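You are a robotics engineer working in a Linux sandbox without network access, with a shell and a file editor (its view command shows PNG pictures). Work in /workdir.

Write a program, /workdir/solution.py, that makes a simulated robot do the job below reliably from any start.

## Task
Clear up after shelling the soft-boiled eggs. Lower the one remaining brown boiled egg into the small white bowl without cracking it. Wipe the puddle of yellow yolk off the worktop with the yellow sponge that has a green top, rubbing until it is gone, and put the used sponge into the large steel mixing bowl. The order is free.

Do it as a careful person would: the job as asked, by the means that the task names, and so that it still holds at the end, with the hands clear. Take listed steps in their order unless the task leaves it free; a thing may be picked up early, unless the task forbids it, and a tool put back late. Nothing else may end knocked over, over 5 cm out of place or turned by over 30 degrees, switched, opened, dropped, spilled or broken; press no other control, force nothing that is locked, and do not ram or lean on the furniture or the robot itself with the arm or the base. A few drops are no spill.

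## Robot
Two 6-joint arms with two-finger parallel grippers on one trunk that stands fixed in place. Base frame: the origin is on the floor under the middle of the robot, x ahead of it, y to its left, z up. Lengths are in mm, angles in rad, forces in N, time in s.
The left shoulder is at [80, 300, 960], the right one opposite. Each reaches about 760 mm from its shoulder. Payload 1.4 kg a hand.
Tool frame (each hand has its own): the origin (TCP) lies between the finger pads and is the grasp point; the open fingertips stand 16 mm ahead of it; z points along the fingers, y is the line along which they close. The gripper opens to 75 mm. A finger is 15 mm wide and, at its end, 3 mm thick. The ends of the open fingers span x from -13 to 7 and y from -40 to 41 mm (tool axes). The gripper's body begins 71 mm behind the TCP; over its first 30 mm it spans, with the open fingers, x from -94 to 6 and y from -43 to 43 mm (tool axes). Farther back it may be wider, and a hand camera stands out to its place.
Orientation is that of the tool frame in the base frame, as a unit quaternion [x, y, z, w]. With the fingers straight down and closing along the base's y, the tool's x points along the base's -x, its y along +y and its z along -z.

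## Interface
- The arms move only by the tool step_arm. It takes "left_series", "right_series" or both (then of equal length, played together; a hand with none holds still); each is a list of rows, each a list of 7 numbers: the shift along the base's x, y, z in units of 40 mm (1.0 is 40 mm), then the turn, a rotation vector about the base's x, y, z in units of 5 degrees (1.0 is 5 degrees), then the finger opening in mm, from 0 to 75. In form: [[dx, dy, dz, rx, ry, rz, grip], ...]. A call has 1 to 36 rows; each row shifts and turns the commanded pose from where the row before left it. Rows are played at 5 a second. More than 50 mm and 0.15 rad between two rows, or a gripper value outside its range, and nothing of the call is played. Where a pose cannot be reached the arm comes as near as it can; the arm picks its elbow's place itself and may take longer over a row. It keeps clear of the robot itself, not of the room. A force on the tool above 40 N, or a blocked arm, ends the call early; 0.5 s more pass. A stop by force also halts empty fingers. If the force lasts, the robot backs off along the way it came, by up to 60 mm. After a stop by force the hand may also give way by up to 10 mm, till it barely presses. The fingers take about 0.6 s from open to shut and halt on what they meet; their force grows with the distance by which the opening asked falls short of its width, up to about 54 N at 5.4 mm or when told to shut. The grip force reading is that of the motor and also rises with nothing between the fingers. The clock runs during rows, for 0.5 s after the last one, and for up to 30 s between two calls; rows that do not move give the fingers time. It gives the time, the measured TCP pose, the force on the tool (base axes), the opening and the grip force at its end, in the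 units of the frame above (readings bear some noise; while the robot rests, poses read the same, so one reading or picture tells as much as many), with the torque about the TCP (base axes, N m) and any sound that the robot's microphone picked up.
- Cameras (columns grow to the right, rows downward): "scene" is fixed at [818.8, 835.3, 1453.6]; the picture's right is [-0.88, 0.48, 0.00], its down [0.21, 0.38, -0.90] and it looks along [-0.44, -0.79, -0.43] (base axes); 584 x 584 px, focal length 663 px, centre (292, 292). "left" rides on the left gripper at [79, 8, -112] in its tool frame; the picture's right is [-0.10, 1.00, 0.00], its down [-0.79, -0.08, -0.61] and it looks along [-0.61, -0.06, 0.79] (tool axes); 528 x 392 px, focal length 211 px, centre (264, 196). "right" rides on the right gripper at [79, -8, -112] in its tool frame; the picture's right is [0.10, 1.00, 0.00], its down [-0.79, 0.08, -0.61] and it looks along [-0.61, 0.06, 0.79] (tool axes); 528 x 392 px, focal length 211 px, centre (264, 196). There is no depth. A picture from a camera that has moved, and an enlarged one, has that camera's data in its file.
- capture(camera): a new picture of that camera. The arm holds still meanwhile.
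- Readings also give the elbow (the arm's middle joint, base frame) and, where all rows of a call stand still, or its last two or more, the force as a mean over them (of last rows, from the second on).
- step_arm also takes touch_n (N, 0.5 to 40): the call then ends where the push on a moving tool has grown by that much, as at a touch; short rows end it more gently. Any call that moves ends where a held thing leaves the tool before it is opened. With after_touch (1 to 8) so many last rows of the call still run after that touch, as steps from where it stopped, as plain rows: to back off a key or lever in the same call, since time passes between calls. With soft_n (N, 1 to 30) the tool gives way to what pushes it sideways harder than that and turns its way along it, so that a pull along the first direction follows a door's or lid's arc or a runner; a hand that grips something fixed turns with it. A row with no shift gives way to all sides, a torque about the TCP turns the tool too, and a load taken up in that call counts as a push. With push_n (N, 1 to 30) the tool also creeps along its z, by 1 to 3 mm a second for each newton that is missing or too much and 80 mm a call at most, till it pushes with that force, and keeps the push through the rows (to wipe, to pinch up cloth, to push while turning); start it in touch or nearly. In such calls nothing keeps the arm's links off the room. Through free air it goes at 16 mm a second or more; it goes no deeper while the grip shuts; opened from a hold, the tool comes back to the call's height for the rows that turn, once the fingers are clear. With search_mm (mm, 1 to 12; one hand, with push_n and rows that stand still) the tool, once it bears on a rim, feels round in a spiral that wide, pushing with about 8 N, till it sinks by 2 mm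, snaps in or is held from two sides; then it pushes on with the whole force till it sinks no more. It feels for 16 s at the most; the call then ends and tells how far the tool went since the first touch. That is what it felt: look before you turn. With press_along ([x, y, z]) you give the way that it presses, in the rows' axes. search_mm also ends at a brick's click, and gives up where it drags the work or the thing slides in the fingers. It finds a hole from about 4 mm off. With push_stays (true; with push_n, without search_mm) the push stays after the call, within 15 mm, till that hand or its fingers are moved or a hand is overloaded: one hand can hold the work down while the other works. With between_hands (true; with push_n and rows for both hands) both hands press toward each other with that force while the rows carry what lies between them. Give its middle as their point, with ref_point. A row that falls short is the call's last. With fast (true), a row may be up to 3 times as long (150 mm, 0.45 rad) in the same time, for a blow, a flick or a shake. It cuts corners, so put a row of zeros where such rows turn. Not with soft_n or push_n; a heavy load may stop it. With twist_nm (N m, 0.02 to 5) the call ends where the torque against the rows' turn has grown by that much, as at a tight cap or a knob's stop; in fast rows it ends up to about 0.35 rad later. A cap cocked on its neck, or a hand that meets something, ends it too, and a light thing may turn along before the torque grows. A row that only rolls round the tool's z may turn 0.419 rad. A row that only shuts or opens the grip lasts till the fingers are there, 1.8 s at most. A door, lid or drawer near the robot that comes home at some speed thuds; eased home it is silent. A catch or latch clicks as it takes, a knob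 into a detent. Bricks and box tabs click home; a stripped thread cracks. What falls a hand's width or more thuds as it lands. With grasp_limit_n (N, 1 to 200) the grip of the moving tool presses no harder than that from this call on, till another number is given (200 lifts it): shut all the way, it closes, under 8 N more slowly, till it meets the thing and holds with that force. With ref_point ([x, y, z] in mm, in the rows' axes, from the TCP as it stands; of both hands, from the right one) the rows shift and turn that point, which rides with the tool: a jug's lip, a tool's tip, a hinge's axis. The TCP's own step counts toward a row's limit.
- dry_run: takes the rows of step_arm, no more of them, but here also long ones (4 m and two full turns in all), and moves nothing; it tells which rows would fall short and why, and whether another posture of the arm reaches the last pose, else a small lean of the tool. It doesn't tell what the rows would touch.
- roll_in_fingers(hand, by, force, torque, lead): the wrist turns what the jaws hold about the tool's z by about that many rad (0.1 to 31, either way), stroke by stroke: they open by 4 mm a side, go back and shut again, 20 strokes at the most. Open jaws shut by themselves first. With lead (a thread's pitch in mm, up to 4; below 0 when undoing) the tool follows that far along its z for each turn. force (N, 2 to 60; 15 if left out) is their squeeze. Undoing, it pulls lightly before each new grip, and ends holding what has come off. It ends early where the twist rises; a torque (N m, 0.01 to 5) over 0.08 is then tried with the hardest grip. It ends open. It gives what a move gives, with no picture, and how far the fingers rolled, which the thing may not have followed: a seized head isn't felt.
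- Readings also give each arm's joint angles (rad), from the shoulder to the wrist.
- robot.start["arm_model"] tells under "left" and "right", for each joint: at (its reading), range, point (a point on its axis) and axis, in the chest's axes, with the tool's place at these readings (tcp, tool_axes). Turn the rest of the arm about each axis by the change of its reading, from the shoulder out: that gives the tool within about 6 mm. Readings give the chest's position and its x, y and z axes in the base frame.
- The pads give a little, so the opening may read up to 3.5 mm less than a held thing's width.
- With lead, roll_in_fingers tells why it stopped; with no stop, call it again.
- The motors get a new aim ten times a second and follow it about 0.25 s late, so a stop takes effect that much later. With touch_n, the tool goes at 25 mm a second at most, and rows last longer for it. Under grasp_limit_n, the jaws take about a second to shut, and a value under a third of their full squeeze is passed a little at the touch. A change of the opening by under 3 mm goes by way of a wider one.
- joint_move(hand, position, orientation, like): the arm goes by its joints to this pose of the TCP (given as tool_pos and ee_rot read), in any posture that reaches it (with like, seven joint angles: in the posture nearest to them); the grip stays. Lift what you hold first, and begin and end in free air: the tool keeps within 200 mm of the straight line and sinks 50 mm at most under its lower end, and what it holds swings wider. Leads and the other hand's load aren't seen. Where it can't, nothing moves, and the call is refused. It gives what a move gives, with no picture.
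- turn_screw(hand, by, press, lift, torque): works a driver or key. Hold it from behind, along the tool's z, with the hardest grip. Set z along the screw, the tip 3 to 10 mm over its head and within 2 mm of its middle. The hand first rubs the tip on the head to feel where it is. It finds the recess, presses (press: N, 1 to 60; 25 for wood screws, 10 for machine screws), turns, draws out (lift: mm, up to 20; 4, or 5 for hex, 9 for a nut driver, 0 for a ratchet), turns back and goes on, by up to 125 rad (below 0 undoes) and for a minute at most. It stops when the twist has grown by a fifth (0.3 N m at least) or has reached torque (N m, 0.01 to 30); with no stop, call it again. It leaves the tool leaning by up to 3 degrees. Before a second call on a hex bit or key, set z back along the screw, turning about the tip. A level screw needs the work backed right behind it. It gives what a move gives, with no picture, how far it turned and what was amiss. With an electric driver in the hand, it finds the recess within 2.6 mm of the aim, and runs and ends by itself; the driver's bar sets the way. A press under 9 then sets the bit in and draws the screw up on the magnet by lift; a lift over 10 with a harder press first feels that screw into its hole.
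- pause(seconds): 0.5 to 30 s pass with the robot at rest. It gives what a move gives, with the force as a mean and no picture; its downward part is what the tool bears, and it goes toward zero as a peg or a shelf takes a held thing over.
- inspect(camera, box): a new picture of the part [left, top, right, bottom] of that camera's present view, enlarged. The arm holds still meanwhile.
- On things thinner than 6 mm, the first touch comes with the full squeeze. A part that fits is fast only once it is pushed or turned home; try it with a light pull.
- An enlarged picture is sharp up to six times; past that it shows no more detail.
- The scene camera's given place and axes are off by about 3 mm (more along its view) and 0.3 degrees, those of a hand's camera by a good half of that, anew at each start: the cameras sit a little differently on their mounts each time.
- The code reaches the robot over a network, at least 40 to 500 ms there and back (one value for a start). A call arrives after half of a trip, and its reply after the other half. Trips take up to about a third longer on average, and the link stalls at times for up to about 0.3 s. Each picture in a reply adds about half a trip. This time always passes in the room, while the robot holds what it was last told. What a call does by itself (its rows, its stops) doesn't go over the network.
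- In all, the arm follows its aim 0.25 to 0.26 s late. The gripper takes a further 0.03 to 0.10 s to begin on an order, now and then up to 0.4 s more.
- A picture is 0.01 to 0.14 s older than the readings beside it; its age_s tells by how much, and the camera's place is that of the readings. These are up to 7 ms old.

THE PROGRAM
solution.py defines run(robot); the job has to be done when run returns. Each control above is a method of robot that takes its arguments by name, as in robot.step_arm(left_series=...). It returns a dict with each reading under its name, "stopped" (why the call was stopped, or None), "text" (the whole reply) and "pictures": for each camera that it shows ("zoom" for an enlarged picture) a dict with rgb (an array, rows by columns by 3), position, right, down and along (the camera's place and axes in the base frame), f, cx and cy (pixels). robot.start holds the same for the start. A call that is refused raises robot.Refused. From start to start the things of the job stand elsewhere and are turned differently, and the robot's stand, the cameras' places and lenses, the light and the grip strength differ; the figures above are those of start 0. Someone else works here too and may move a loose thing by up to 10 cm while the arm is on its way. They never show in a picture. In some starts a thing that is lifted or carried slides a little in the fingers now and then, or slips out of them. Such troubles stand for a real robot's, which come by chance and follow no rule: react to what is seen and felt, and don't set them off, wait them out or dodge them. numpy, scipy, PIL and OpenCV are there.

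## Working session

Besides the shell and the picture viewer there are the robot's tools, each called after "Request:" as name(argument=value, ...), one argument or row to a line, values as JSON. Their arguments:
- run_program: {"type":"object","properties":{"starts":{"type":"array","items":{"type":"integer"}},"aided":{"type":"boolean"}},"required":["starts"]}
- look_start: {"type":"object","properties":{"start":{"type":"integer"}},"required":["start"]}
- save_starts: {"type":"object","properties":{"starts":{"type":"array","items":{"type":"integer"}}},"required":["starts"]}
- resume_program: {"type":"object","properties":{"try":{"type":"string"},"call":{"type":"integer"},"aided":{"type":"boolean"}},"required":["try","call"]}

Start 0 reads:
clock: 0.0
left_tool_pos: [305.7, 302.6, 1033.0]
left_ee_rot: [0.0, 1.0, 0.003, 0.001]
left_force: [0.3, -0.1, 0.0]
left_ft_torque: [0.0, 0.0, -0.01]
left_width: 74.9
left_finger_force: 0.0
left_joint angles: [-0.007, 0.084, 0.0, 1.525, 1.531, 1.576, -0.005]
left_elbow: [102.0, 300.0, 1223.0]
right_tool_pos: [237.6, -460.8, 1034.2]
right_ee_rot: [0.003, 1.0, 0.002, 0.004]
right_force: [-0.7, 0.2, 0.2]
right_ft_torque: [0.01, 0.0, 0.0]
right_width: 74.9
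right_finger_force: 0.1
right_joint angles: [-0.632, 0.024, 0.0, 1.585, 1.531, 1.564, -0.627]
right_elbow: [80.8, -315.0, 1224.0]
chest position: [-0.0, -0.1, 960.1]
chest axes: [[1.0, 0.0, 0.0], [0.0, 1.0, 0.0], [0.0, 0.0, 1.0]]
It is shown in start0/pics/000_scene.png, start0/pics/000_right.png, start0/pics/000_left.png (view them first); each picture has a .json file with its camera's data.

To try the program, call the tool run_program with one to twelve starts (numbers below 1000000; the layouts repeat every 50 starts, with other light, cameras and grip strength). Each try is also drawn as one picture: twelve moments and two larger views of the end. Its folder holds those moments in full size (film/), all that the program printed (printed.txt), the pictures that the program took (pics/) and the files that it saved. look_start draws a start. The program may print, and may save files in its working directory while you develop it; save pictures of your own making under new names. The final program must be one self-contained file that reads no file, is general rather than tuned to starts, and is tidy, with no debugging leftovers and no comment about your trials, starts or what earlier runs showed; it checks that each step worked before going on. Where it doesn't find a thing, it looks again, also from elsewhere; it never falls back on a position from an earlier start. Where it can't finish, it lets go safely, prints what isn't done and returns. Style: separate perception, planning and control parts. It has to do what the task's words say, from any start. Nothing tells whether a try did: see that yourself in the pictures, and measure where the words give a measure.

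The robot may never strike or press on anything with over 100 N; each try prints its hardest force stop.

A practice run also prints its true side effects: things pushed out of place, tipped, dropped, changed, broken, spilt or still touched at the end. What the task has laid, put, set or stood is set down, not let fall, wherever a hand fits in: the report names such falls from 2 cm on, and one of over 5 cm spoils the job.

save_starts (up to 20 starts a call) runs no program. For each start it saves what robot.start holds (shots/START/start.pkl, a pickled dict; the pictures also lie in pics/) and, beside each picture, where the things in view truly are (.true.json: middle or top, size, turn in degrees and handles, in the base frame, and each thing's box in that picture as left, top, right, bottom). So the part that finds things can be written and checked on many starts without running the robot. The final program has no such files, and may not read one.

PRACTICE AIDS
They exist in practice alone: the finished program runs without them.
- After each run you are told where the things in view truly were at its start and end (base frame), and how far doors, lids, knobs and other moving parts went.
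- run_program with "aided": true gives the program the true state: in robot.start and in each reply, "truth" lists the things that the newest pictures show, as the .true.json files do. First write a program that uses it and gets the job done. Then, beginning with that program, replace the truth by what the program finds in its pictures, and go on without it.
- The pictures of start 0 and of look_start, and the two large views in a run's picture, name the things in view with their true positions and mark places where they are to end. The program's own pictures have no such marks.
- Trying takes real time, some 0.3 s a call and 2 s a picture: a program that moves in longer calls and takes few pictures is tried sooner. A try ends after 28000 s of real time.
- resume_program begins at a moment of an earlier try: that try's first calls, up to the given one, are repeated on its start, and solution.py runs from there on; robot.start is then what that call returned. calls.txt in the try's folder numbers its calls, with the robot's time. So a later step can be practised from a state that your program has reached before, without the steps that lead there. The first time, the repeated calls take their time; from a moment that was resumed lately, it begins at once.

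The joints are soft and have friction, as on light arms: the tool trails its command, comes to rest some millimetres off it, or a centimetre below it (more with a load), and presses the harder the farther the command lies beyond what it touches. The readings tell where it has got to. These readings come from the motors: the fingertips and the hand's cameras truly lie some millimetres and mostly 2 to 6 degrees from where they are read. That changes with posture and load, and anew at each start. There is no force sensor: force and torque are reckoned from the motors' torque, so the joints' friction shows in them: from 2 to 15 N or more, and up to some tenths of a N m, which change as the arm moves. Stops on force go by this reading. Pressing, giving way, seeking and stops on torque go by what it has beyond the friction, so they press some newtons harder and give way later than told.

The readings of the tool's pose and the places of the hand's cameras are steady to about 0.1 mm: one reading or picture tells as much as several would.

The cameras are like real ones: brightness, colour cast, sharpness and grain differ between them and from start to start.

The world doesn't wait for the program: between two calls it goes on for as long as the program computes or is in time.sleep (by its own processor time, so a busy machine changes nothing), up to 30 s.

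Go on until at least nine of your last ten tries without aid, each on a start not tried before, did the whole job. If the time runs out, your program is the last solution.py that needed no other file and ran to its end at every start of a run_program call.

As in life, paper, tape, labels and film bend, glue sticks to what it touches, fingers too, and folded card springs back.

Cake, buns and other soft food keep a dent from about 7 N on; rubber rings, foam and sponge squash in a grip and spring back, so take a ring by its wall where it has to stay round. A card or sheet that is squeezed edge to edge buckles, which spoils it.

```bash
cd /workdir; ls -laR . | head -50; cat start0/pics/*.json; nproc; free -g
```

```text
.:
total 16
drwxr-xr-x  4 agent agent 4096 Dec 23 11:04 .
drwxr-xr-x 22 root  root  4096 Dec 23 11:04 ..
drwxr-xr-x  2 agent agent 4096 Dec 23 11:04 pics
drwxr-xr-x  3 agent agent 4096 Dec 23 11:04 start0

./pics:
total 8
drwxr-xr-x 2 agent agent 4096 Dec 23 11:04 .
drwxr-xr-x 4 agent agent 4096 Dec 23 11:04 ..

./start0:
total 12
drwxr-xr-x 3 agent agent 4096 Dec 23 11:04 .
drwxr-xr-x 4 agent agent 4096 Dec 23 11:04 ..
drwxr-xr-x 2 agent agent 4096 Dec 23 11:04 pics

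./start0/pics:
total 1084
drwxr-xr-x 2 agent agent   4096 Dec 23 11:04 .
drwxr-xr-x 3 agent agent   4096 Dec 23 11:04 ..
-rw-r--r-- 1 agent agent    197 Jan  1  1970 000_left.json
-rw-r--r-- 1 agent agent 330044 Jan  1  1970 000_left.png
-rw-r--r-- 1 agent agent    197 Jan  1  1970 000_right.json
-rw-r--r-- 1 agent agent 267401 Jan  1  1970 000_right.png
-rw-r--r-- 1 agent agent    193 Jan  1  1970 000_scene.json
-rw-r--r-- 1 agent agent 485815 Jan  1  1970 000_scene.png
{"position": [226.8, 310.1, 1144.6], "right": [0.0961, 0.9954, 0.0038], "down": [0.7867, -0.0782, 0.6124], "along": [0.6099, -0.0558, -0.7905], "f": 210.9, "cx": 264.0, "cy": 196.0, "age_s": 0.032}{"position": [157.4, -469.1, 1146.2], "right": [-0.0935, 0.9956, 0.0014], "down": [0.7837, 0.0727, 0.6169], "along": [0.6141, 0.0589, -0.7871], "f": 210.9, "cx": 264.0, "cy": 196.0, "age_s": 0.032}{"position": [818.8, 835.3, 1453.6], "right": [-0.875, 0.4842, 0.0], "down": [0.2081, 0.3761, -0.9029], "along": [-0.4372, -0.79, -0.4298], "f": 662.6, "cx": 292.0, "cy": 292.0, "age_s": 0.099}2
               total        used        free      shared  buff/cache   available
Mem:               3           0           3           0           0           3
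Swap:              0           0           0
```

View /workdir/start0/pics/000_scene.png

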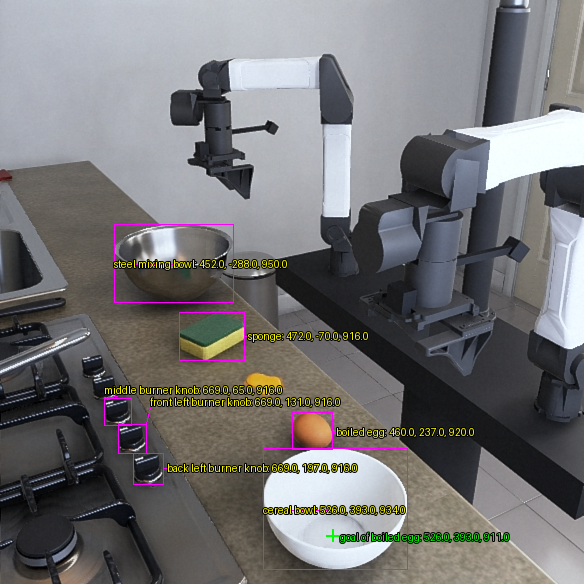

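View /workdir/start0/pics/000_right.png

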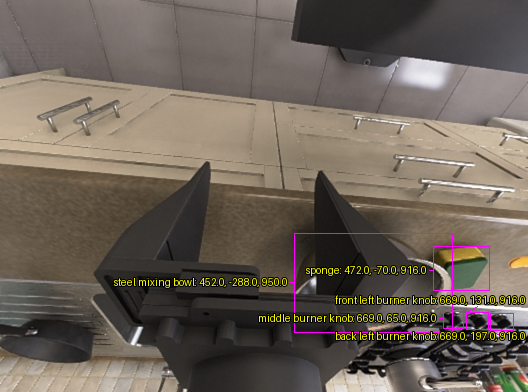

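View /workdir/start0/pics/000_left.png

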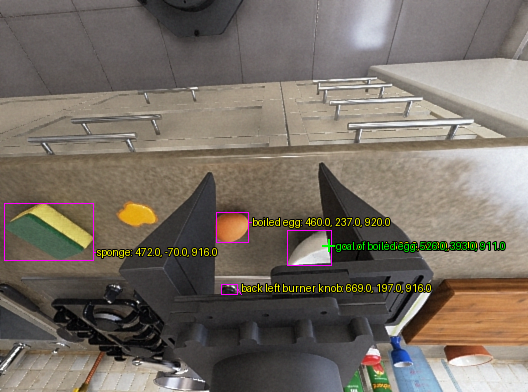

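Request:
save_starts(
  starts=[0,1,2,3,4,5,6,7,8,9,10,11,12,13,14,15,16,17,18,19],
)

```text
shots/0: start.pkl, pics/000_scene.true.json, pics/000_right.true.json, pics/000_left.true.json
shots/1: start.pkl, pics/000_scene.true.json, pics/000_right.true.json, pics/000_left.true.json
shots/2: start.pkl, pics/000_scene.true.json, pics/000_right.true.json, pics/000_left.true.json
shots/3: start.pkl, pics/000_scene.true.json, pics/000_right.true.json, pics/000_left.true.json
shots/4: start.pkl, pics/000_scene.true.json, pics/000_right.true.json, pics/000_left.true.json
shots/5: start.pkl, pics/000_scene.true.json, pics/000_right.true.json, pics/000_left.true.json
shots/6: start.pkl, pics/000_scene.true.json, pics/000_right.true.json, pics/000_left.true.json
shots/7: start.pkl, pics/000_scene.true.json, pics/000_right.true.json, pics/000_left.true.json
shots/8: start.pkl, pics/000_scene.true.json, pics/000_right.true.json, pics/000_left.true.json
shots/9: start.pkl, pics/000_scene.true.json, pics/000_right.true.json, pics/000_left.true.json
shots/10: start.pkl, pics/000_scene.true.json, pics/000_right.true.json, pics/000_left.true.json
shots/11: start.pkl, pics/000_scene.true.json, pics/000_right.true.json, pics/000_left.true.json
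shots/12: start.pkl, pics/000_scene.true.json, pics/000_right.true.json, pics/000_left.true.json
shots/13: start.pkl, pics/000_scene.true.json, pics/000_right.true.json, pics/000_left.true.json
shots/14: start.pkl, pics/000_scene.true.json, pics/000_right.true.json, pics/000_left.true.json
shots/15: start.pkl, pics/000_scene.true.json, pics/000_right.true.json, pics/000_left.true.json
shots/16: start.pkl, pics/000_scene.true.json, pics/000_right.true.json, pics/000_left.true.json
shots/17: start.pkl, pics/000_scene.true.json, pics/000_right.true.json, pics/000_left.true.json
shots/18: start.pkl, pics/000_scene.true.json, pics/000_right.true.json, pics/000_left.true.json
shots/19: start.pkl, pics/000_scene.true.json, pics/000_right.true.json, pics/000_left.true.json
```

```bash
cd /workdir; ls shots/0 shots/0/pics; cat shots/0/pics/000_scene.true.json; echo; python3 -c "
import pickle
d=pickle.load(open('shots/0/start.pkl','rb'))
for k,v in d.items():
    if k=='pictures':
        for c,p in v.items(): print(c,{a:(b if a!='rgb' else b.shape) for a,b in p.items()})
    else: print(k,repr(v))
"; python3 -V; pip list 2>/dev/null
```

```text
shots/0:
pics
start.pkl

shots/0/pics:
000_left.json
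000_left.png
000_left.true.json
000_right.json
000_right.png
000_right.true.json
000_scene.json
000_scene.png
000_scene.true.json
{"time_s": 0.0, "things": [{"name": "boiled egg", "centre": [460.0, 237.0, 920.0], "size": [41.0, 44.0, 57.0], "yaw": -70.0, "tilt": 93, "foot_top_z": [898.0, 942.0], "box": [292, 412, 332, 449]}, {"name": "cereal bowl", "centre": [526.0, 393.0, 934.0], "size": [150.0, 148.0, 68.0], "yaw": -59.0, "tilt": 0, "foot_top_z": [900.0, 968.0], "box": [263, 448, 407, 569]}, {"name": "sponge", "centre": [472.0, -70.0, 916.0], "corners": [[525.0, -81.0, 903.0], [502.0, -25.0, 903.0], [419.0, -59.0, 917.0], [442.0, -115.0, 903.0]], "top_z": 932.0, "box": [179, 312, 244, 360]}, {"name": "steel mixing bowl", "centre": [452.0, -288.0, 950.0], "size": [220.0, 217.0, 100.0], "yaw": 115.0, "tilt": 0, "foot_top_z": [900.0, 1000.0], "box": [114, 224, 233, 302]}, {"name": "back left burner knob", "centre": [669.0, 197.0, 916.0], "handles": [[669.0, 197.0, 926.0]], "moves": "turns", "axis": [0.0, 0.0, 1.0], "pivot": [669.0, 197.0, 905.0], "now": 0.0, "shut_open": [0.0, 150.0], "box": [133, 453, 163, 484]}, {"name": "front left burner knob", "centre": [669.0, 131.0, 916.0], "handles": [[669.0, 131.0, 926.0]], "moves": "turns", "axis": [0.0, 0.0, 1.0], "pivot": [669.0, 131.0, 905.0], "now": 0.0, "shut_open": [0.0, 150.0], "box": [118, 424, 146, 453]}, {"name": "middle burner knob", "centre": [669.0, 65.0, 916.0], "handles": [[669.0, 65.0, 926.0]], "moves": "turns", "axis": [0.0, 0.0, 1.0], "pivot": [669.0, 65.0, 905.0], "now": 0.0, "shut_open": [0.0, 150.0], "box": [104, 398, 131, 425]}]}
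stopped None
text 'clock: 0.0\nleft_tool_pos: [305.7, 302.6, 1033.0]\nleft_ee_rot: [0.0, 1.0, 0.003, 0.001]\nleft_force: [0.3, -0.1, 0.0]\nleft_ft_torque: [0.0, 0.0, -0.01]\nleft_width: 74.9\nleft_finger_force: 0.0\nleft_joint angles: [-0.007, 0.084, 0.0, 1.525, 1.531, 1.576, -0.005]\nleft_elbow: [102.0, 300.0, 1223.0]\nright_tool_pos: [237.6, -460.8, 1034.2]\nright_ee_rot: [0.003, 1.0, 0.002, 0.004]\nright_force: [-0.7, 0.2, 0.2]\nright_ft_torque: [0.01, 0.0, 0.0]\nright_width: 74.9\nright_finger_force: 0.1\nright_joint angles: [-0.632, 0.024, 0.0, 1.585, 1.531, 1.564, -0.627]\nright_elbow: [80.8, -315.0, 1224.0]\nchest position: [-0.0, -0.1, 960.1]\nchest axes: [[1.0, 0.0, 0.0], [0.0, 1.0, 0.0], [0.0, 0.0, 1.0]]'
clock 0.0
left_tool_pos [305.7, 302.6, 1033.0]
left_ee_rot [0.0, 1.0, 0.003, 0.001]
left_force [0.3, -0.1, 0.0]
left_ft_torque [0.0, 0.0, -0.01]
left_width 74.9
left_finger_force 0.0
left_joint angles [-0.007, 0.084, 0.0, 1.525, 1.531, 1.576, -0.005]
left_elbow [102.0, 300.0, 1223.0]
right_tool_pos [237.6, -460.8, 1034.2]
right_ee_rot [0.003, 1.0, 0.002, 0.004]
right_force [-0.7, 0.2, 0.2]
right_ft_torque [0.01, 0.0, 0.0]
right_width 74.9
right_finger_force 0.1
right_joint angles [-0.632, 0.024, 0.0, 1.585, 1.531, 1.564, -0.627]
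right_elbow [80.8, -315.0, 1224.0]
chest position [-0.0, -0.1, 960.1]
chest axes [[1.0, 0.0, 0.0], [0.0, 1.0, 0.0], [0.0, 0.0, 1.0]]
scene {'position': array([ 818.8,  835.3, 1453.6]), 'right': array([-0.875 ,  0.4842,  0.    ]), 'down': array([ 0.2081,  0.3761, -0.9029]), 'along': array([-0.4372, -0.79  , -0.4298]), 'f': 662.6, 'cx': 292.0, 'cy': 292.0, 'age_s': 0.099, 'rgb': (584, 584, 3)}
right {'position': array([ 157.4, -469.1, 1146.2]), 'right': array([-0.0935,  0.9956,  0.0014]), 'down': array([0.7837, 0.0727, 0.6169]), 'along': array([ 0.6141,  0.0589, -0.7871]), 'f': 210.9, 'cx': 264.0, 'cy': 196.0, 'age_s': 0.032, 'rgb': (392, 528, 3)}
left {'position': array([ 226.8,  310.1, 1144.6]), 'right': array([0.0961, 0.9954, 0.0038]), 'down': array([ 0.7867, -0.0782,  0.6124]), 'along': array([ 0.6099, -0.0558, -0.7905]), 'f': 210.9, 'cx': 264.0, 'cy': 196.0, 'age_s': 0.032, 'rgb': (392, 528, 3)}
arm_model {'left': {'at': [-0.00628, 0.0843, 0.0, 1.52577, 1.52978, 1.57568, -0.00559], 'range': [[-2.58309, 3.01942], [-1.53589, 2.05949], [0.0, 0.0], [0.03491, 3.05433], [-1.53589, 1.53589], [0.03491, 3.10669], [-2.05949, 2.05949]], 'point': [[60.0, 300.0, -40.9], [80.0, 300.1, 0.0], [80.0, 300.1, 0.0], [102.2, 300.2, 263.1], [349.4, 301.8, 313.4], [389.0, 302.0, 239.5], [349.6, 302.0, 204.1]], 'axis': [[0.0, 0.0, -1.0], [-0.0062, 1.0, 0.0], [0.0, 0.0, 0.0], [-0.0062, 1.0, 0.0], [-0.0062, 1.0, 0.0], [1.0, 0.0062, 0.0018], [-0.0017, -0.0049, 1.0]], 'slides': [False, False, False, False, False, False, False], 'tcp': [305.8, 302.6, 73.0], 'tool_axes': [[-1.0, -0.0006, -0.0017], [-0.0006, 1.0, 0.0049], [0.0017, 0.0049, -1.0]]}, 'right': {'at': [-0.63198, 0.02356, 0.0, 1.58406, 1.5303, 1.56434, -0.62657], 'range': [[-2.58309, 3.01942], [-1.53589, 2.05949], [0.0, 0.0], [0.03491, 3.05433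], [-1.53589, 1.53589], [0.03491, 3.10669], [-2.05949, 2.05949]], 'point': [[60.0, -300.0, -40.9], [76.2, -311.8, 0.0], [76.2, -311.8, 0.0], [81.2, -315.5, 263.9], [280.5, -461.4, 314.8], [312.6, -484.9, 241.0], [281.0, -461.5, 205.5]], 'axis': [[0.0, 0.0, 1.0], [0.5907, 0.8069, 0.0], [0.0, 0.0, 0.0], [0.5907, 0.8069, 0.0], [0.5907, 0.8069, 0.0], [-0.8069, 0.5907, -0.0036], [0.0067, 0.0031, -1.0]], 'slides': [False, False, False, False, False, False, False], 'tcp': [237.8, -460.8, 74.2], 'tool_axes': [[-1.0, 0.0053, -0.0067], [0.0053, 1.0, 0.0031], [0.0067, 0.0031, -1.0]]}}
Python 3.13.15
```

```bash
cd /workdir; mkdir -p tmp; cat > mont.py <<'E'
import pickle,sys,numpy as np,cv2
cam=sys.argv[1]; ids=[int(a) for a in sys.argv[3:]]
ims=[]
for i in ids:
    d=pickle.load(open(f'shots/{i}/start.pkl','rb'))
    im=np.array(d['pictures'][cam]['rgb'])[:,:,::-1].copy()
    cv2.putText(im,str(i),(5,25),0,0.9,(0,0,255),2)
    ims.append(im)
n=3
while len(ims)%n: ims.append(ims[0]*0)
cv2.imwrite(sys.argv[2],np.vstack([np.hstack(ims[i:i+n]) for i in range(0,len(ims),n)]))
E
python3 mont.py scene tmp/a.png 1 2 3 4 5 6 7 8 9; python3 mont.py scene tmp/b.png 10 11 12 13 14 15 16 17 18
```

```text
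(no output)
```

View /workdir/tmp/a.png

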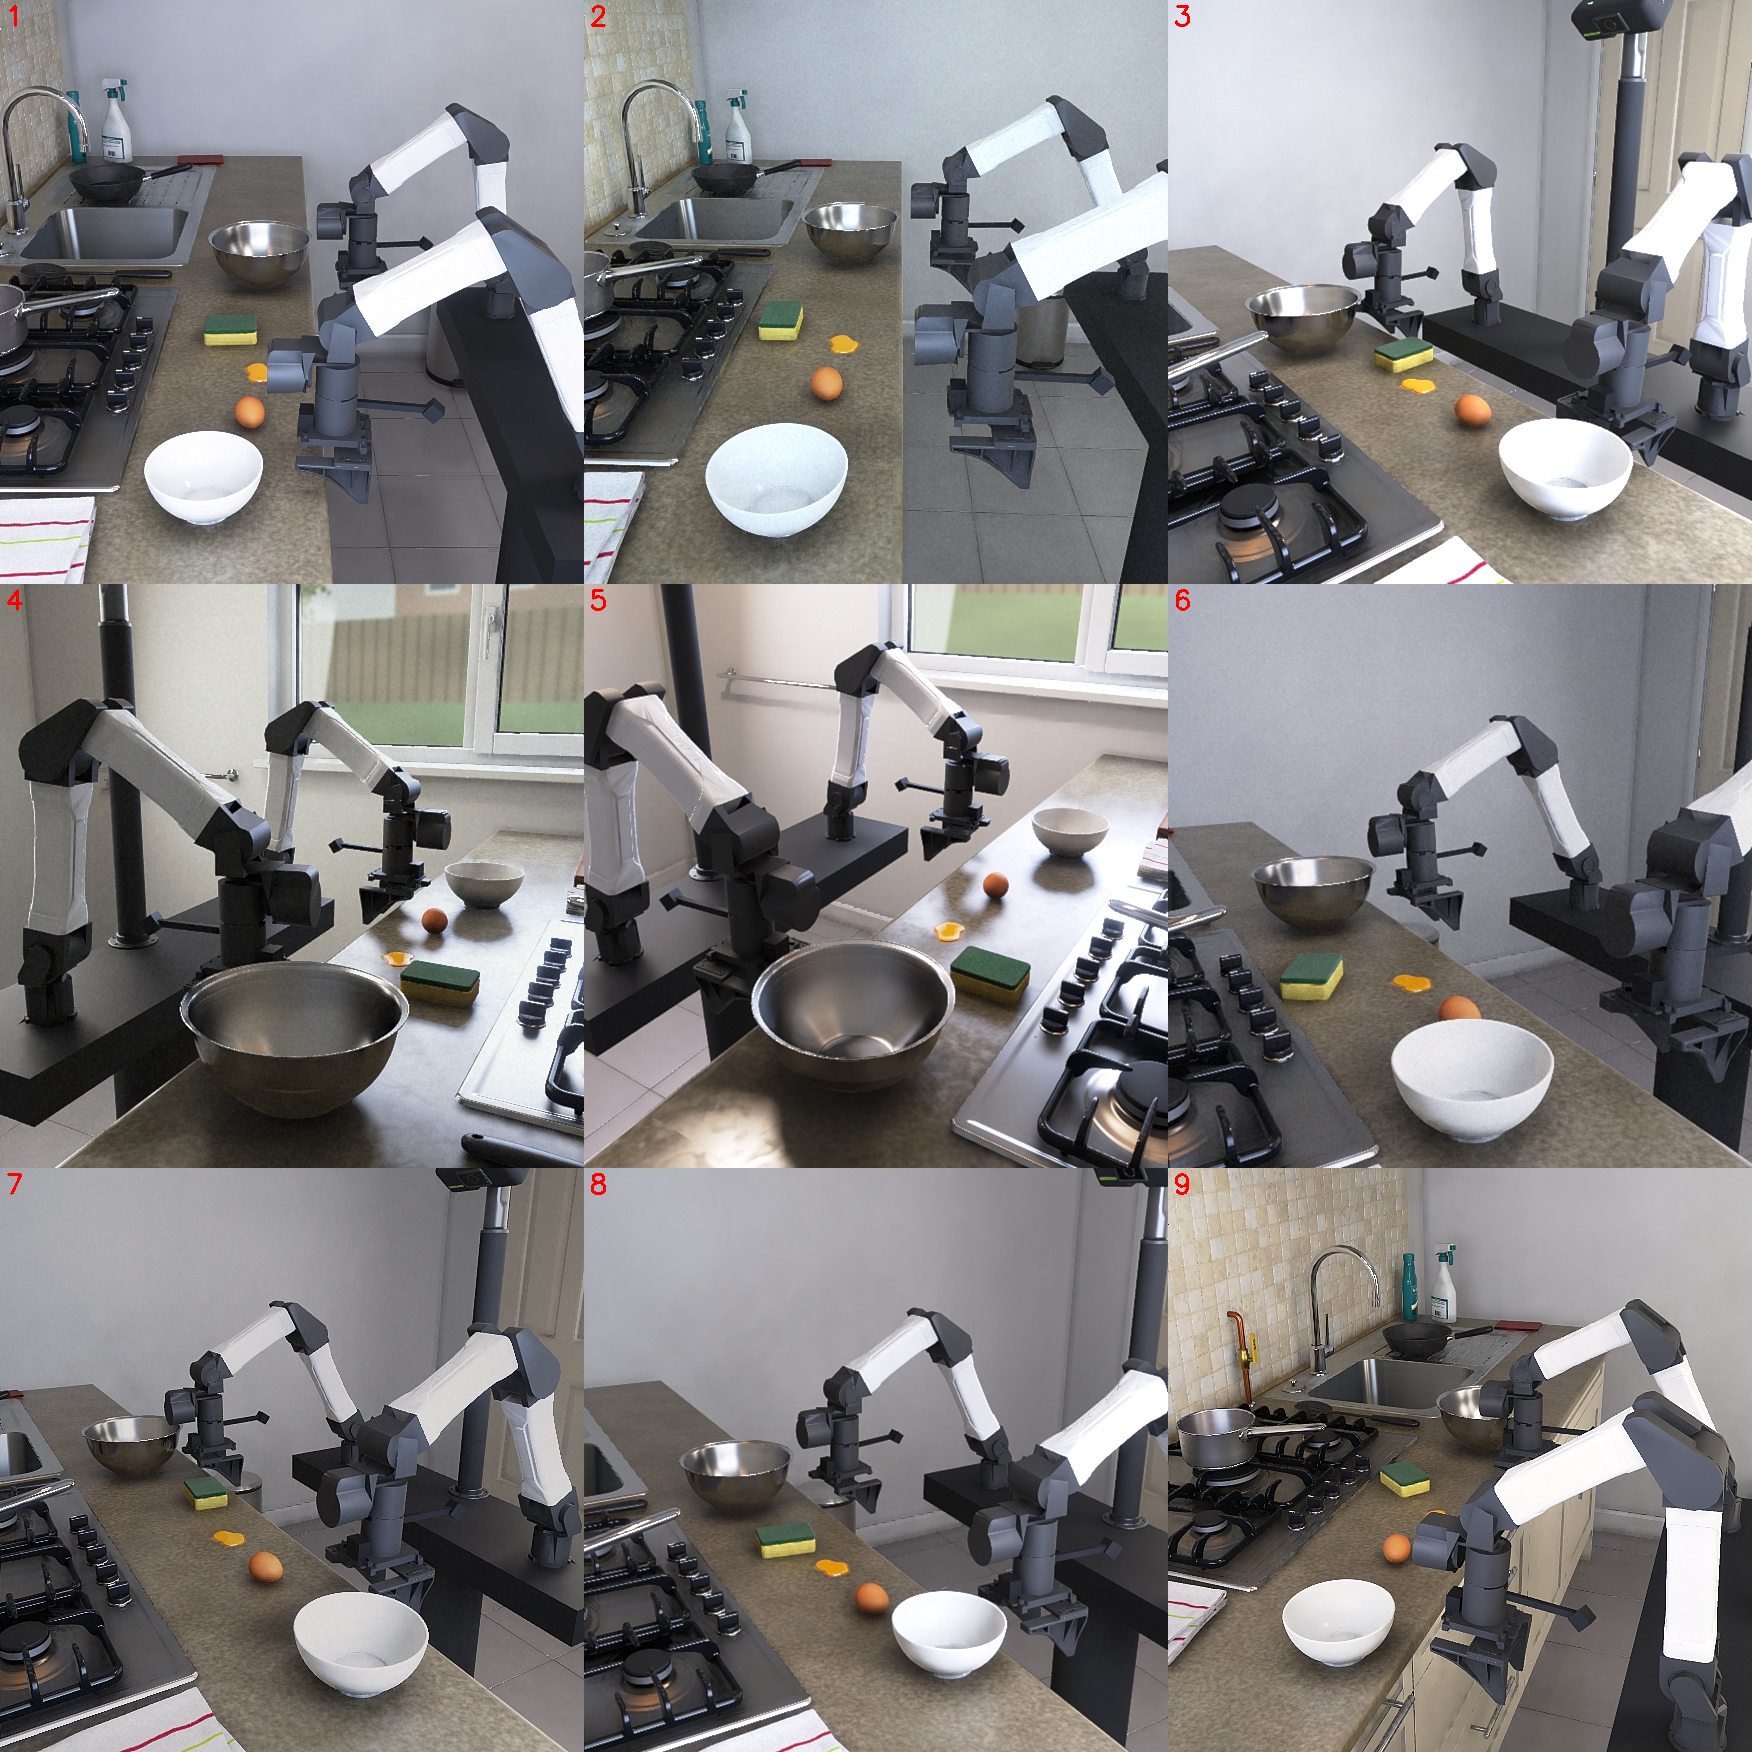

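View /workdir/tmp/b.png

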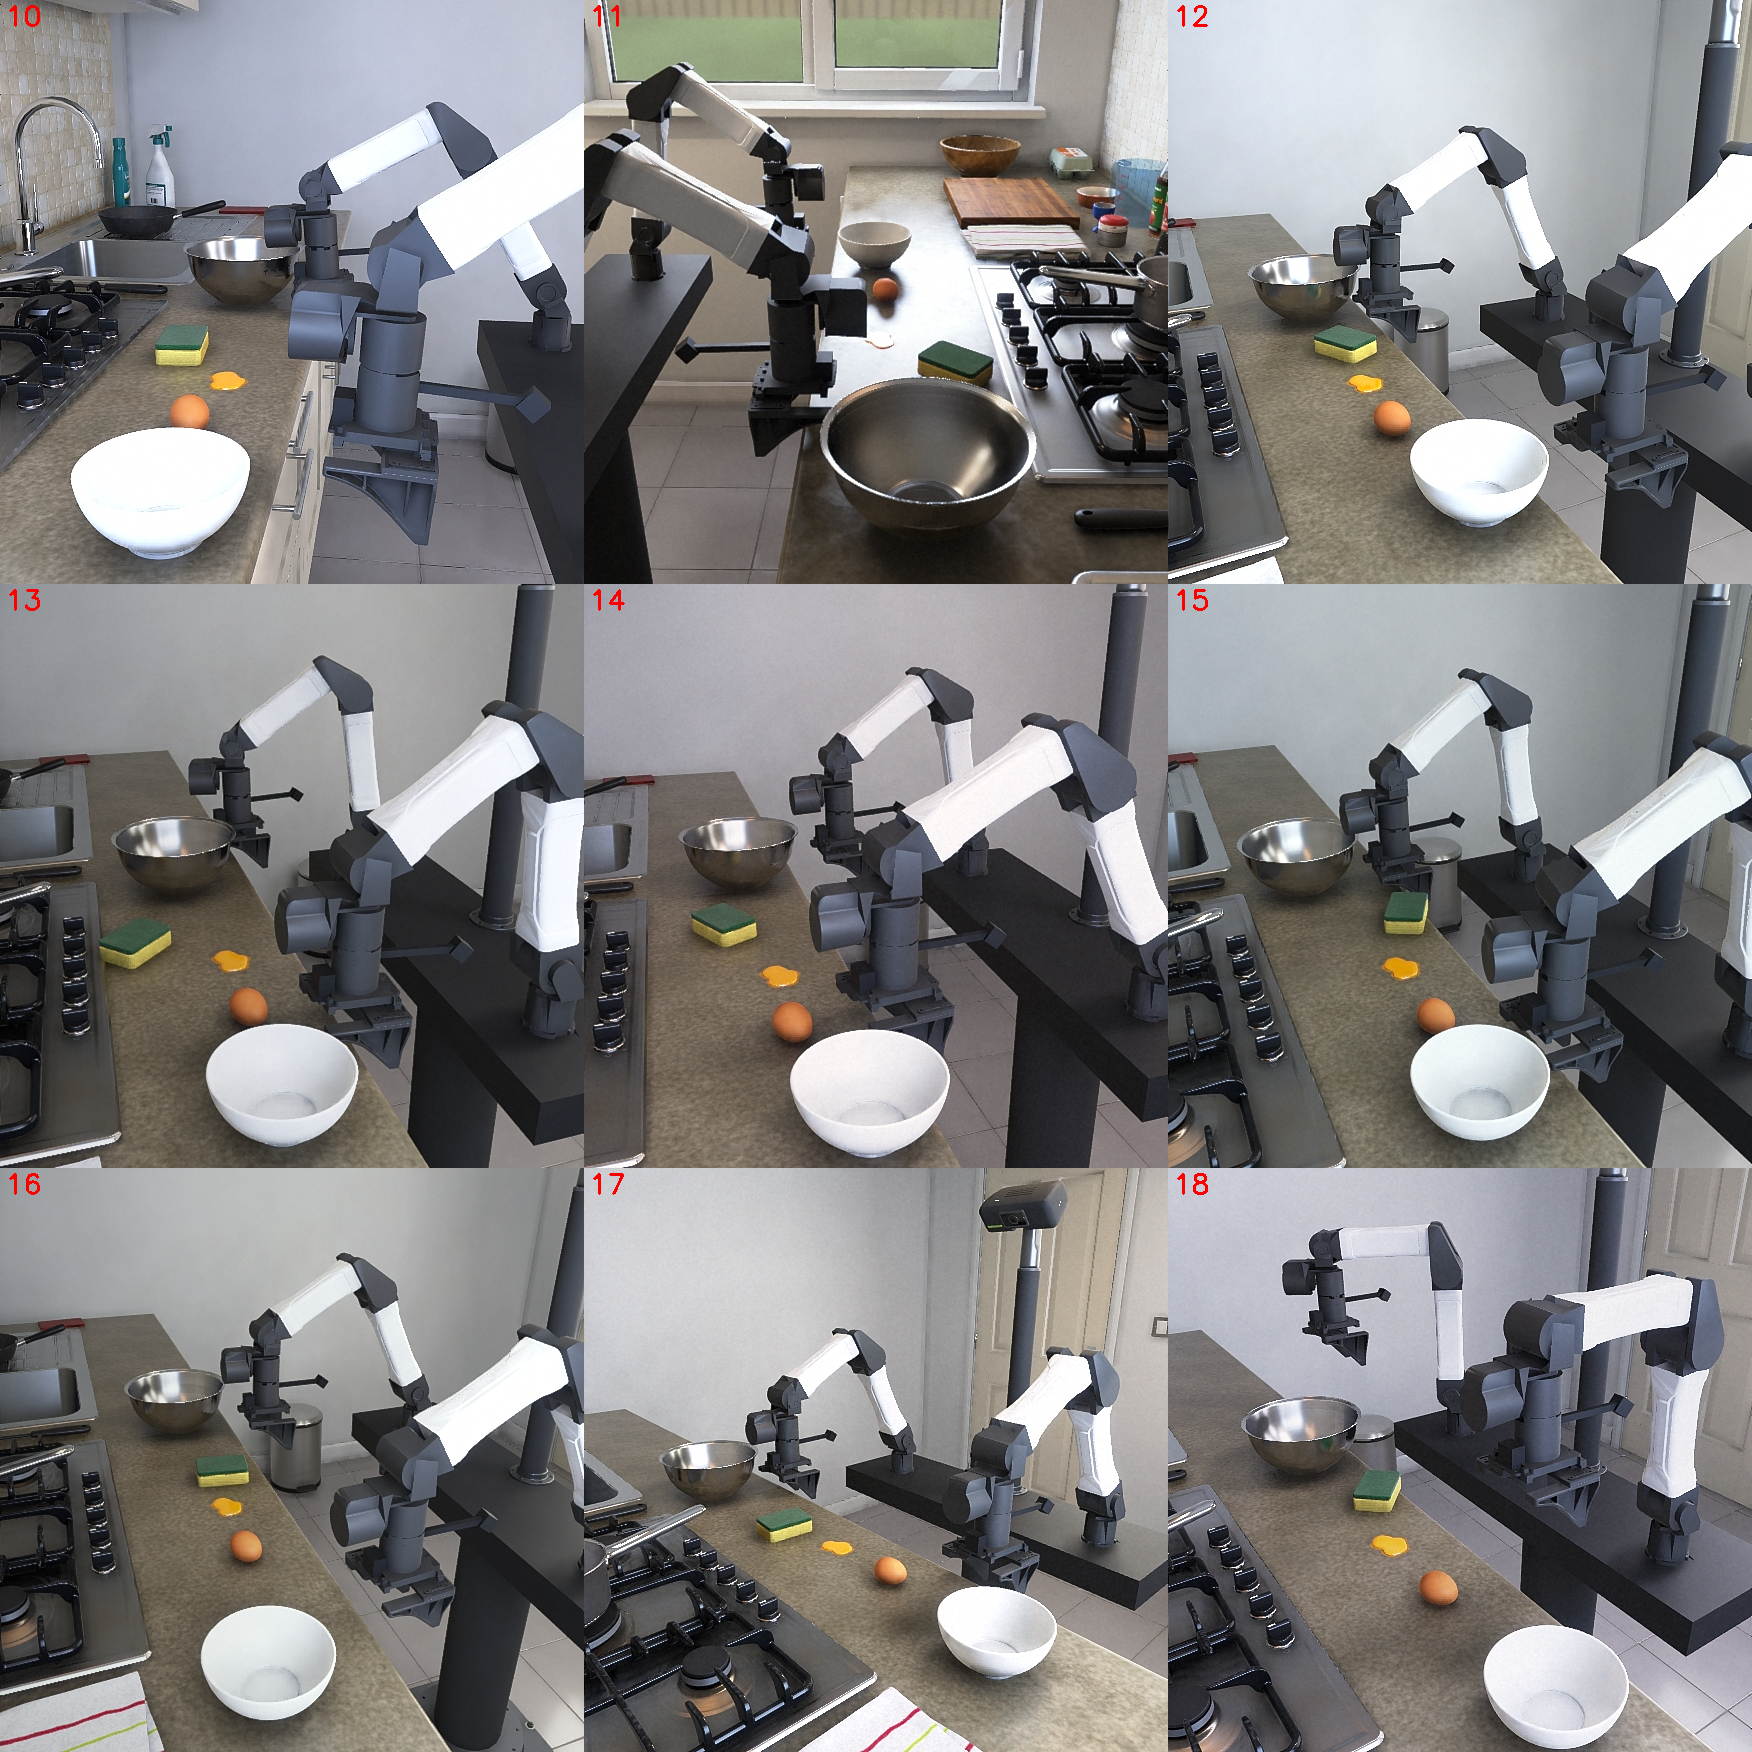

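```bash
cd /workdir; cat > tab.py <<'E'
import pickle,json,glob,numpy as np,sys
for i in map(int,sys.argv[1:]):
    d=pickle.load(open(f'shots/{i}/start.pkl','rb'))
    T={}
    for f in glob.glob(f'shots/{i}/pics/*.true.json'):
        for t in json.load(open(f))['things']: T[t['name']]=t
    e=T['boiled egg'];b=T['cereal bowl'];s=T['sponge'];m=T['steel mixing bowl']
    I=lambda v:[int(a) for a in v]
    c=np.array(s['corners'])
    k=T.get('middle burner knob',{'centre':[0]})
    print(i,'egg',I(e['centre']),I(e['size']),e['yaw'],e['tilt'],'bowl',I(b['centre']),I(b['size']),'sp',I(s['centre']),int(np.linalg.norm((c[0]-c[1])[:2])),int(np.linalg.norm((c[2]-c[1])[:2])),int(np.degrees(np.arctan2(*(c[1]-c[2])[1::-1]))),s['top_z'],'mix',I(m['centre']),I(m['size']),'knob',I(k['centre']))
    print('     L',I(d['left_tool_pos']),'R',I(d['right_tool_pos']),'chest',I(d['chest position']),'cam',I(d['pictures']['scene']['position']),d['pictures']['scene']['f'],d['pictures']['left']['f'],d['pictures']['left']['rgb'].shape, [n for n in T if 'knob' not in n][4:])
E
python3 tab.py $(seq 0 19); python3 mont.py left tmp/a.png 1 2 3 4 5 6 7 9 11
```

```text
0 egg [460, 237, 920] [41, 44, 57] -70.0 93 bowl [526, 393, 934] [150, 148, 68] sp [472, -70, 916] 60 89 22 932.0 mix [452, -288, 950] [220, 217, 100] knob [669, 65, 916]
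     L [305, 302, 1033] R [237, -460, 1034] chest [0, 0, 960] cam [818, 835, 1453] 662.6 210.9 (392, 528, 3) []
1 egg [560, 187, 920] [41, 44, 57] -70.0 93 bowl [609, 382, 934] [150, 148, 68] sp [608, -102, 916] 60 89 2 932.0 mix [560, -372, 950] [220, 217, 100] knob [0]
     L [397, 298, 885] R [306, -299, 884] chest [0, 0, 960] cam [504, 1225, 1580] 802.3 210.9 (392, 528, 3) ['top narrow unit drawer']
2 egg [660, 187, 920] [41, 44, 57] -70.0 93 bowl [685, 425, 934] [150, 148, 68] sp [764, -26, 916] 89 60 0 932.0 mix [668, -393, 950] [220, 217, 100] knob [0]
     L [398, 299, 885] R [398, -301, 884] chest [0, 0, 959] cam [559, 961, 1406] 626.6 210.9 (392, 528, 3) []
3 egg [460, 137, 920] [41, 44, 57] -70.0 93 bowl [497, 347, 934] [150, 148, 68] sp [414, -122, 916] 59 89 5 932.0 mix [520, -311, 950] [220, 217, 100] knob [0]
     L [305, 300, 884] R [302, -298, 884] chest [0, 0, 960] cam [959, 745, 1328] 582.7 210.9 (392, 528, 3) ['top narrow unit drawer', 'top wide unit pan drawer']
4 egg [460, 187, 920] [41, 44, 57] -70.0 93 bowl [495, 392, 934] [150, 148, 68] sp [543, -72, 916] 60 90 0 932.0 mix [482, -379, 950] [220, 217, 100] knob [0]
     L [306, 298, 884] R [299, -245, 884] chest [0, 0, 960] cam [770, -941, 1282] 697.5 210.9 (392, 528, 3) ['top wide unit pan drawer', 'top narrow unit drawer']
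5 egg [510, 137, 920] [41, 44, 57] -70.0 93 bowl [553, 389, 934] [150, 148, 68] sp [611, -117, 916] 60 90 0 932.0 mix [545, -343, 950] [220, 217, 100] knob [0]
     L [306, 297, 885] R [306, -298, 884] chest [0, 0, 960] cam [886, -822, 1415] 649.4 210.9 (392, 528, 3) []
6 egg [610, 137, 920] [41, 44, 57] -70.0 93 bowl [686, 297, 934] [150, 148, 68] sp [726, -78, 916] 59 89 56 932.0 mix [636, -348, 950] [220, 217, 100] knob [0]
     L [393, 301, 891] R [397, -299, 884] chest [0, 0, 960] cam [966, 772, 1283] 660.3 210.9 (392, 528, 3) []
7 egg [560, 187, 920] [41, 44, 57] -70.0 93 bowl [570, 439, 934] [150, 148, 68] sp [520, -152, 916] 60 89 83 932.0 mix [588, -400, 950] [220, 217, 100] knob [0]
     L [397, 299, 887] R [398, -302, 885] chest [0, 0, 960] cam [929, 917, 1362] 611.8 210.9 (392, 528, 3) ['top narrow unit drawer']
8 egg [610, 137, 920] [41, 44, 57] -70.0 93 bowl [588, 308, 934] [150, 148, 68] sp [639, -127, 916] 89 60 78 932.0 mix [640, -361, 950] [220, 217, 100] knob [0]
     L [396, 299, 885] R [397, -296, 884] chest [0, 0, 959] cam [1116, 1073, 1508] 801.4 210.9 (392, 528, 3) []
9 egg [560, 87, 920] [41, 44, 57] -70.0 93 bowl [533, 336, 934] [150, 148, 68] sp [659, -180, 916] 89 59 51 932.0 mix [575, -443, 950] [220, 217, 100] knob [769, -85, 916]
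     L [302, 300, 889] R [398, -300, 884] chest [0, 0, 959] cam [79, 1135, 1578] 802.3 210.9 (392, 528, 3) ['top wide unit pan drawer']
10 egg [560, 187, 920] [41, 44, 57] -70.0 93 bowl [530, 389, 934] [150, 148, 68] sp [635, -62, 916] 89 59 6 932.0 mix [601, -369, 950] [220, 217, 100] knob [0]
     L [303, 297, 891] R [399, -303, 885] chest [0, 0, 959] cam [346, 952, 1281] 746.4 210.9 (392, 528, 3) []
11 egg [560, 87, 920] [41, 44, 57] -70.0 93 bowl [540, 269, 934] [150, 148, 68] sp [659, -182, 916] 89 60 51 932.0 mix [598, -468, 950] [220, 217, 100] knob [769, -85, 916]
     L [305, 299, 885] R [397, -297, 884] chest [0, 0, 959] cam [548, -1065, 1412] 697.0 210.9 (392, 528, 3) ['top wide unit pan drawer']
12 egg [560, 87, 920] [41, 44, 57] -70.0 93 bowl [527, 278, 934] [150, 148, 68] sp [545, -203, 916] 89 60 30 932.0 mix [562, -421, 950] [220, 217, 100] knob [769, -85, 916]
     L [308, 300, 885] R [397, -297, 885] chest [0, 0, 959] cam [797, 806, 1348] 632.1 210.9 (392, 528, 3) ['top wide unit pan drawer']
13 egg [460, 237, 920] [41, 44, 57] -70.0 93 bowl [469, 421, 934] [150, 148, 68] sp [581, 11, 916] 60 89 45 933.0 mix [486, -224, 950] [220, 217, 100] knob [669, 65, 916]
     L [304, 300, 885] R [292, -378, 884] chest [0, 0, 959] cam [621, 964, 1405] 690.8 210.9 (392, 528, 3) []
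14 egg [560, 287, 920] [41, 44, 57] -70.0 93 bowl [519, 472, 934] [150, 148, 68] sp [611, -38, 916] 90 59 28 932.0 mix [555, -267, 950] [220, 217, 100] knob [769, 115, 916]
     L [397, 299, 886] R [307, -297, 884] chest [0, 0, 960] cam [672, 1000, 1366] 694.1 210.9 (392, 528, 3) []
15 egg [460, 137, 920] [41, 44, 57] -70.0 93 bowl [477, 296, 934] [150, 148, 68] sp [389, -155, 916] 60 89 61 932.0 mix [518, -365, 950] [220, 217, 100] knob [669, -35, 916]
     L [299, 244, 885] R [306, -299, 884] chest [0, 0, 960] cam [731, 787, 1459] 655.6 210.9 (392, 528, 3) ['top wide unit pan drawer', 'top narrow unit drawer']
16 egg [610, 137, 920] [41, 44, 57] -70.0 93 bowl [660, 403, 934] [150, 148, 68] sp [582, -127, 916] 89 59 81 932.0 mix [614, -401, 950] [220, 217, 100] knob [0]
     L [397, 300, 885] R [396, -300, 884] chest [0, 0, 960] cam [811, 899, 1467] 616.6 210.9 (392, 528, 3) []
17 egg [560, 187, 920] [41, 44, 57] -70.0 93 bowl [596, 424, 934] [150, 148, 68] sp [588, -93, 916] 90 60 86 932.0 mix [602, -381, 950] [220, 217, 100] knob [0]
     L [395, 296, 888] R [397, -300, 884] chest [0, 0, 959] cam [1117, 777, 1377] 547.9 210.9 (392, 528, 3) ['top narrow unit drawer']
18 egg [460, 237, 920] [41, 44, 57] -70.0 93 bowl [469, 478, 934] [150, 148, 68] sp [397, -61, 916] 59 89 48 932.0 mix [448, -257, 950] [220, 217, 100] knob [669, 65, 916]
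     L [306, 300, 1033] R [237, -460, 1034] chest [0, 0, 960] cam [835, 835, 1467] 648.4 210.9 (392, 528, 3) []
19 egg [610, 137, 920] [41, 44, 57] -70.0 93 bowl [665, 408, 934] [150, 148, 68] sp [618, -135, 916] 60 89 -1 932.0 mix [605, -409, 950] [220, 217, 100] knob [0]
     L [399, 301, 885] R [398, -297, 884] chest [0, 0, 960] cam [832, 923, 1360] 681.1 210.9 (392, 528, 3) []
```

View /workdir/tmp/a.png

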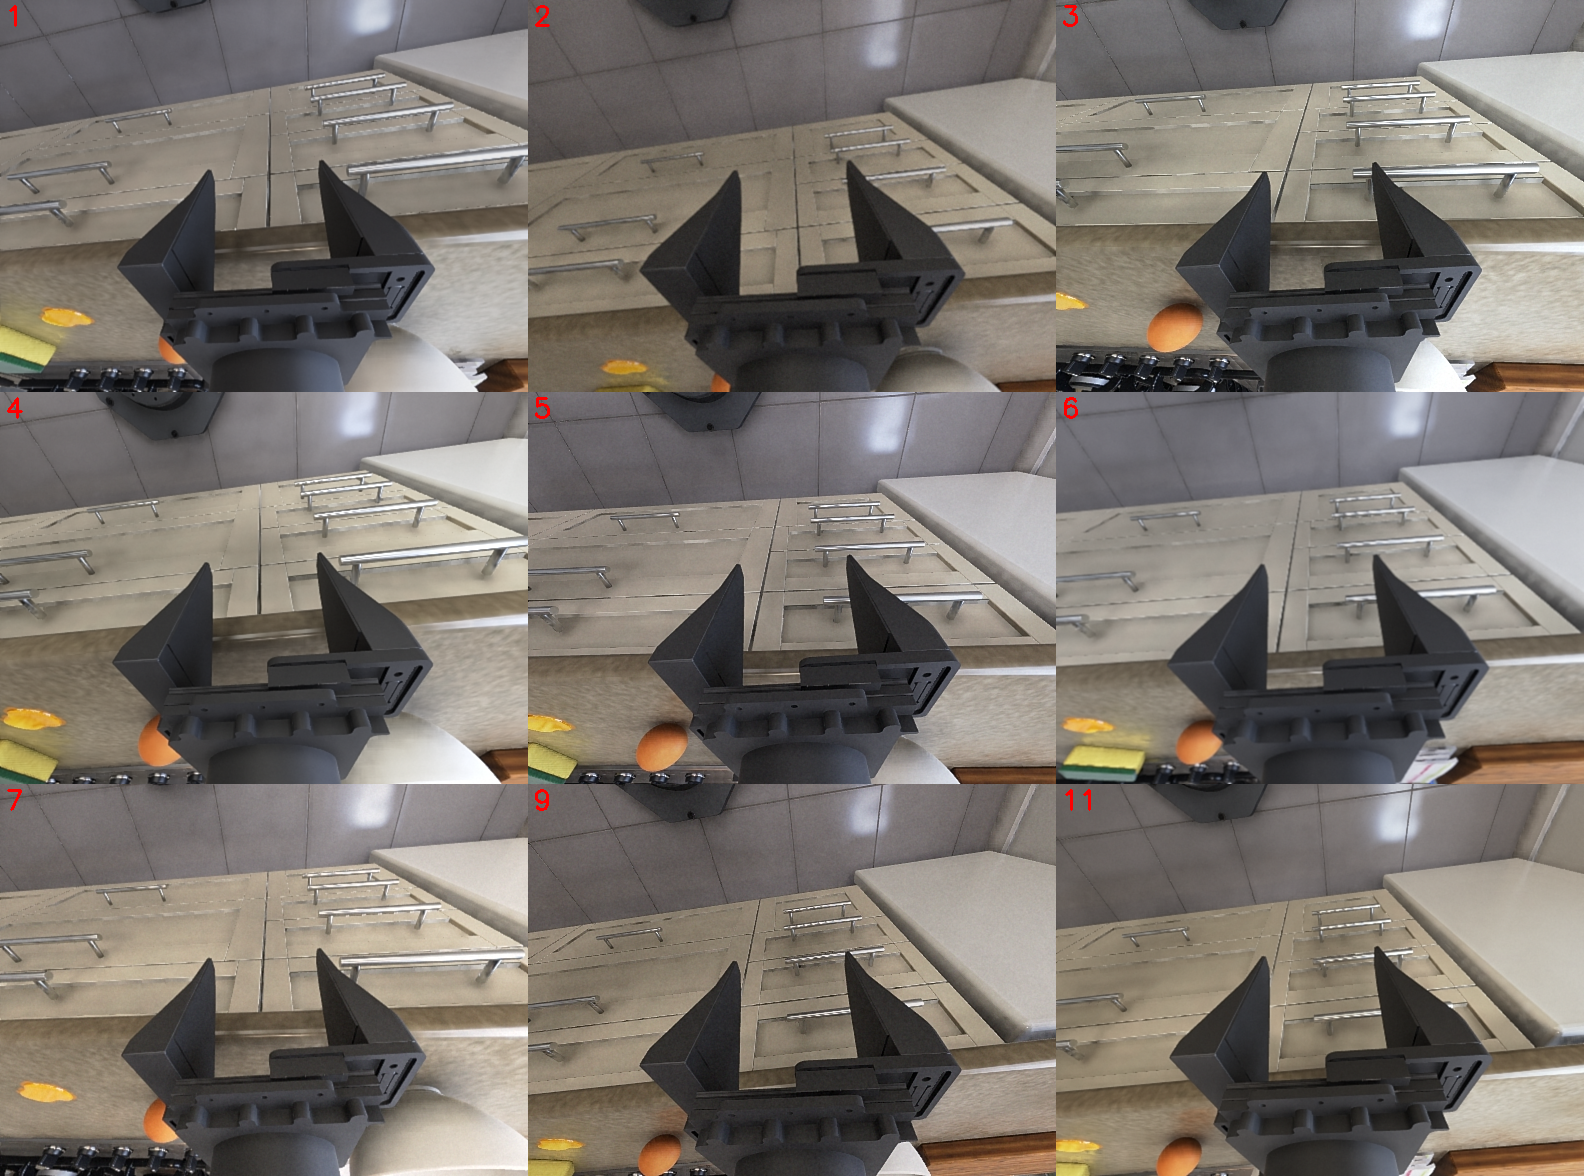

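Request:
save_starts(
  starts=[20,21,22,23,24,25,26,27,28,29,30,31,32,33,34,35,36,37,38,39],
)

```text
shots/20: start.pkl, pics/000_scene.true.json, pics/000_right.true.json, pics/000_left.true.json
shots/21: start.pkl, pics/000_scene.true.json, pics/000_right.true.json, pics/000_left.true.json
shots/22: start.pkl, pics/000_scene.true.json, pics/000_right.true.json, pics/000_left.true.json
shots/23: start.pkl, pics/000_scene.true.json, pics/000_right.true.json, pics/000_left.true.json
shots/24: start.pkl, pics/000_scene.true.json, pics/000_right.true.json, pics/000_left.true.json
shots/25: start.pkl, pics/000_scene.true.json, pics/000_right.true.json, pics/000_left.true.json
shots/26: start.pkl, pics/000_scene.true.json, pics/000_right.true.json, pics/000_left.true.json
shots/27: start.pkl, pics/000_scene.true.json, pics/000_right.true.json, pics/000_left.true.json
shots/28: start.pkl, pics/000_scene.true.json, pics/000_right.true.json, pics/000_left.true.json
shots/29: start.pkl, pics/000_scene.true.json, pics/000_right.true.json, pics/000_left.true.json
shots/30: start.pkl, pics/000_scene.true.json, pics/000_right.true.json, pics/000_left.true.json
shots/31: start.pkl, pics/000_scene.true.json, pics/000_right.true.json, pics/000_left.true.json
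shots/32: start.pkl, pics/000_scene.true.json, pics/000_right.true.json, pics/000_left.true.json
shots/33: start.pkl, pics/000_scene.true.json, pics/000_right.true.json, pics/000_left.true.json
shots/34: start.pkl, pics/000_scene.true.json, pics/000_right.true.json, pics/000_left.true.json
shots/35: start.pkl, pics/000_scene.true.json, pics/000_right.true.json, pics/000_left.true.json
shots/36: start.pkl, pics/000_scene.true.json, pics/000_right.true.json, pics/000_left.true.json
shots/37: start.pkl, pics/000_scene.true.json, pics/000_right.true.json, pics/000_left.true.json
shots/38: start.pkl, pics/000_scene.true.json, pics/000_right.true.json, pics/000_left.true.json
shots/39: start.pkl, pics/000_scene.true.json, pics/000_right.true.json, pics/000_left.true.json
```

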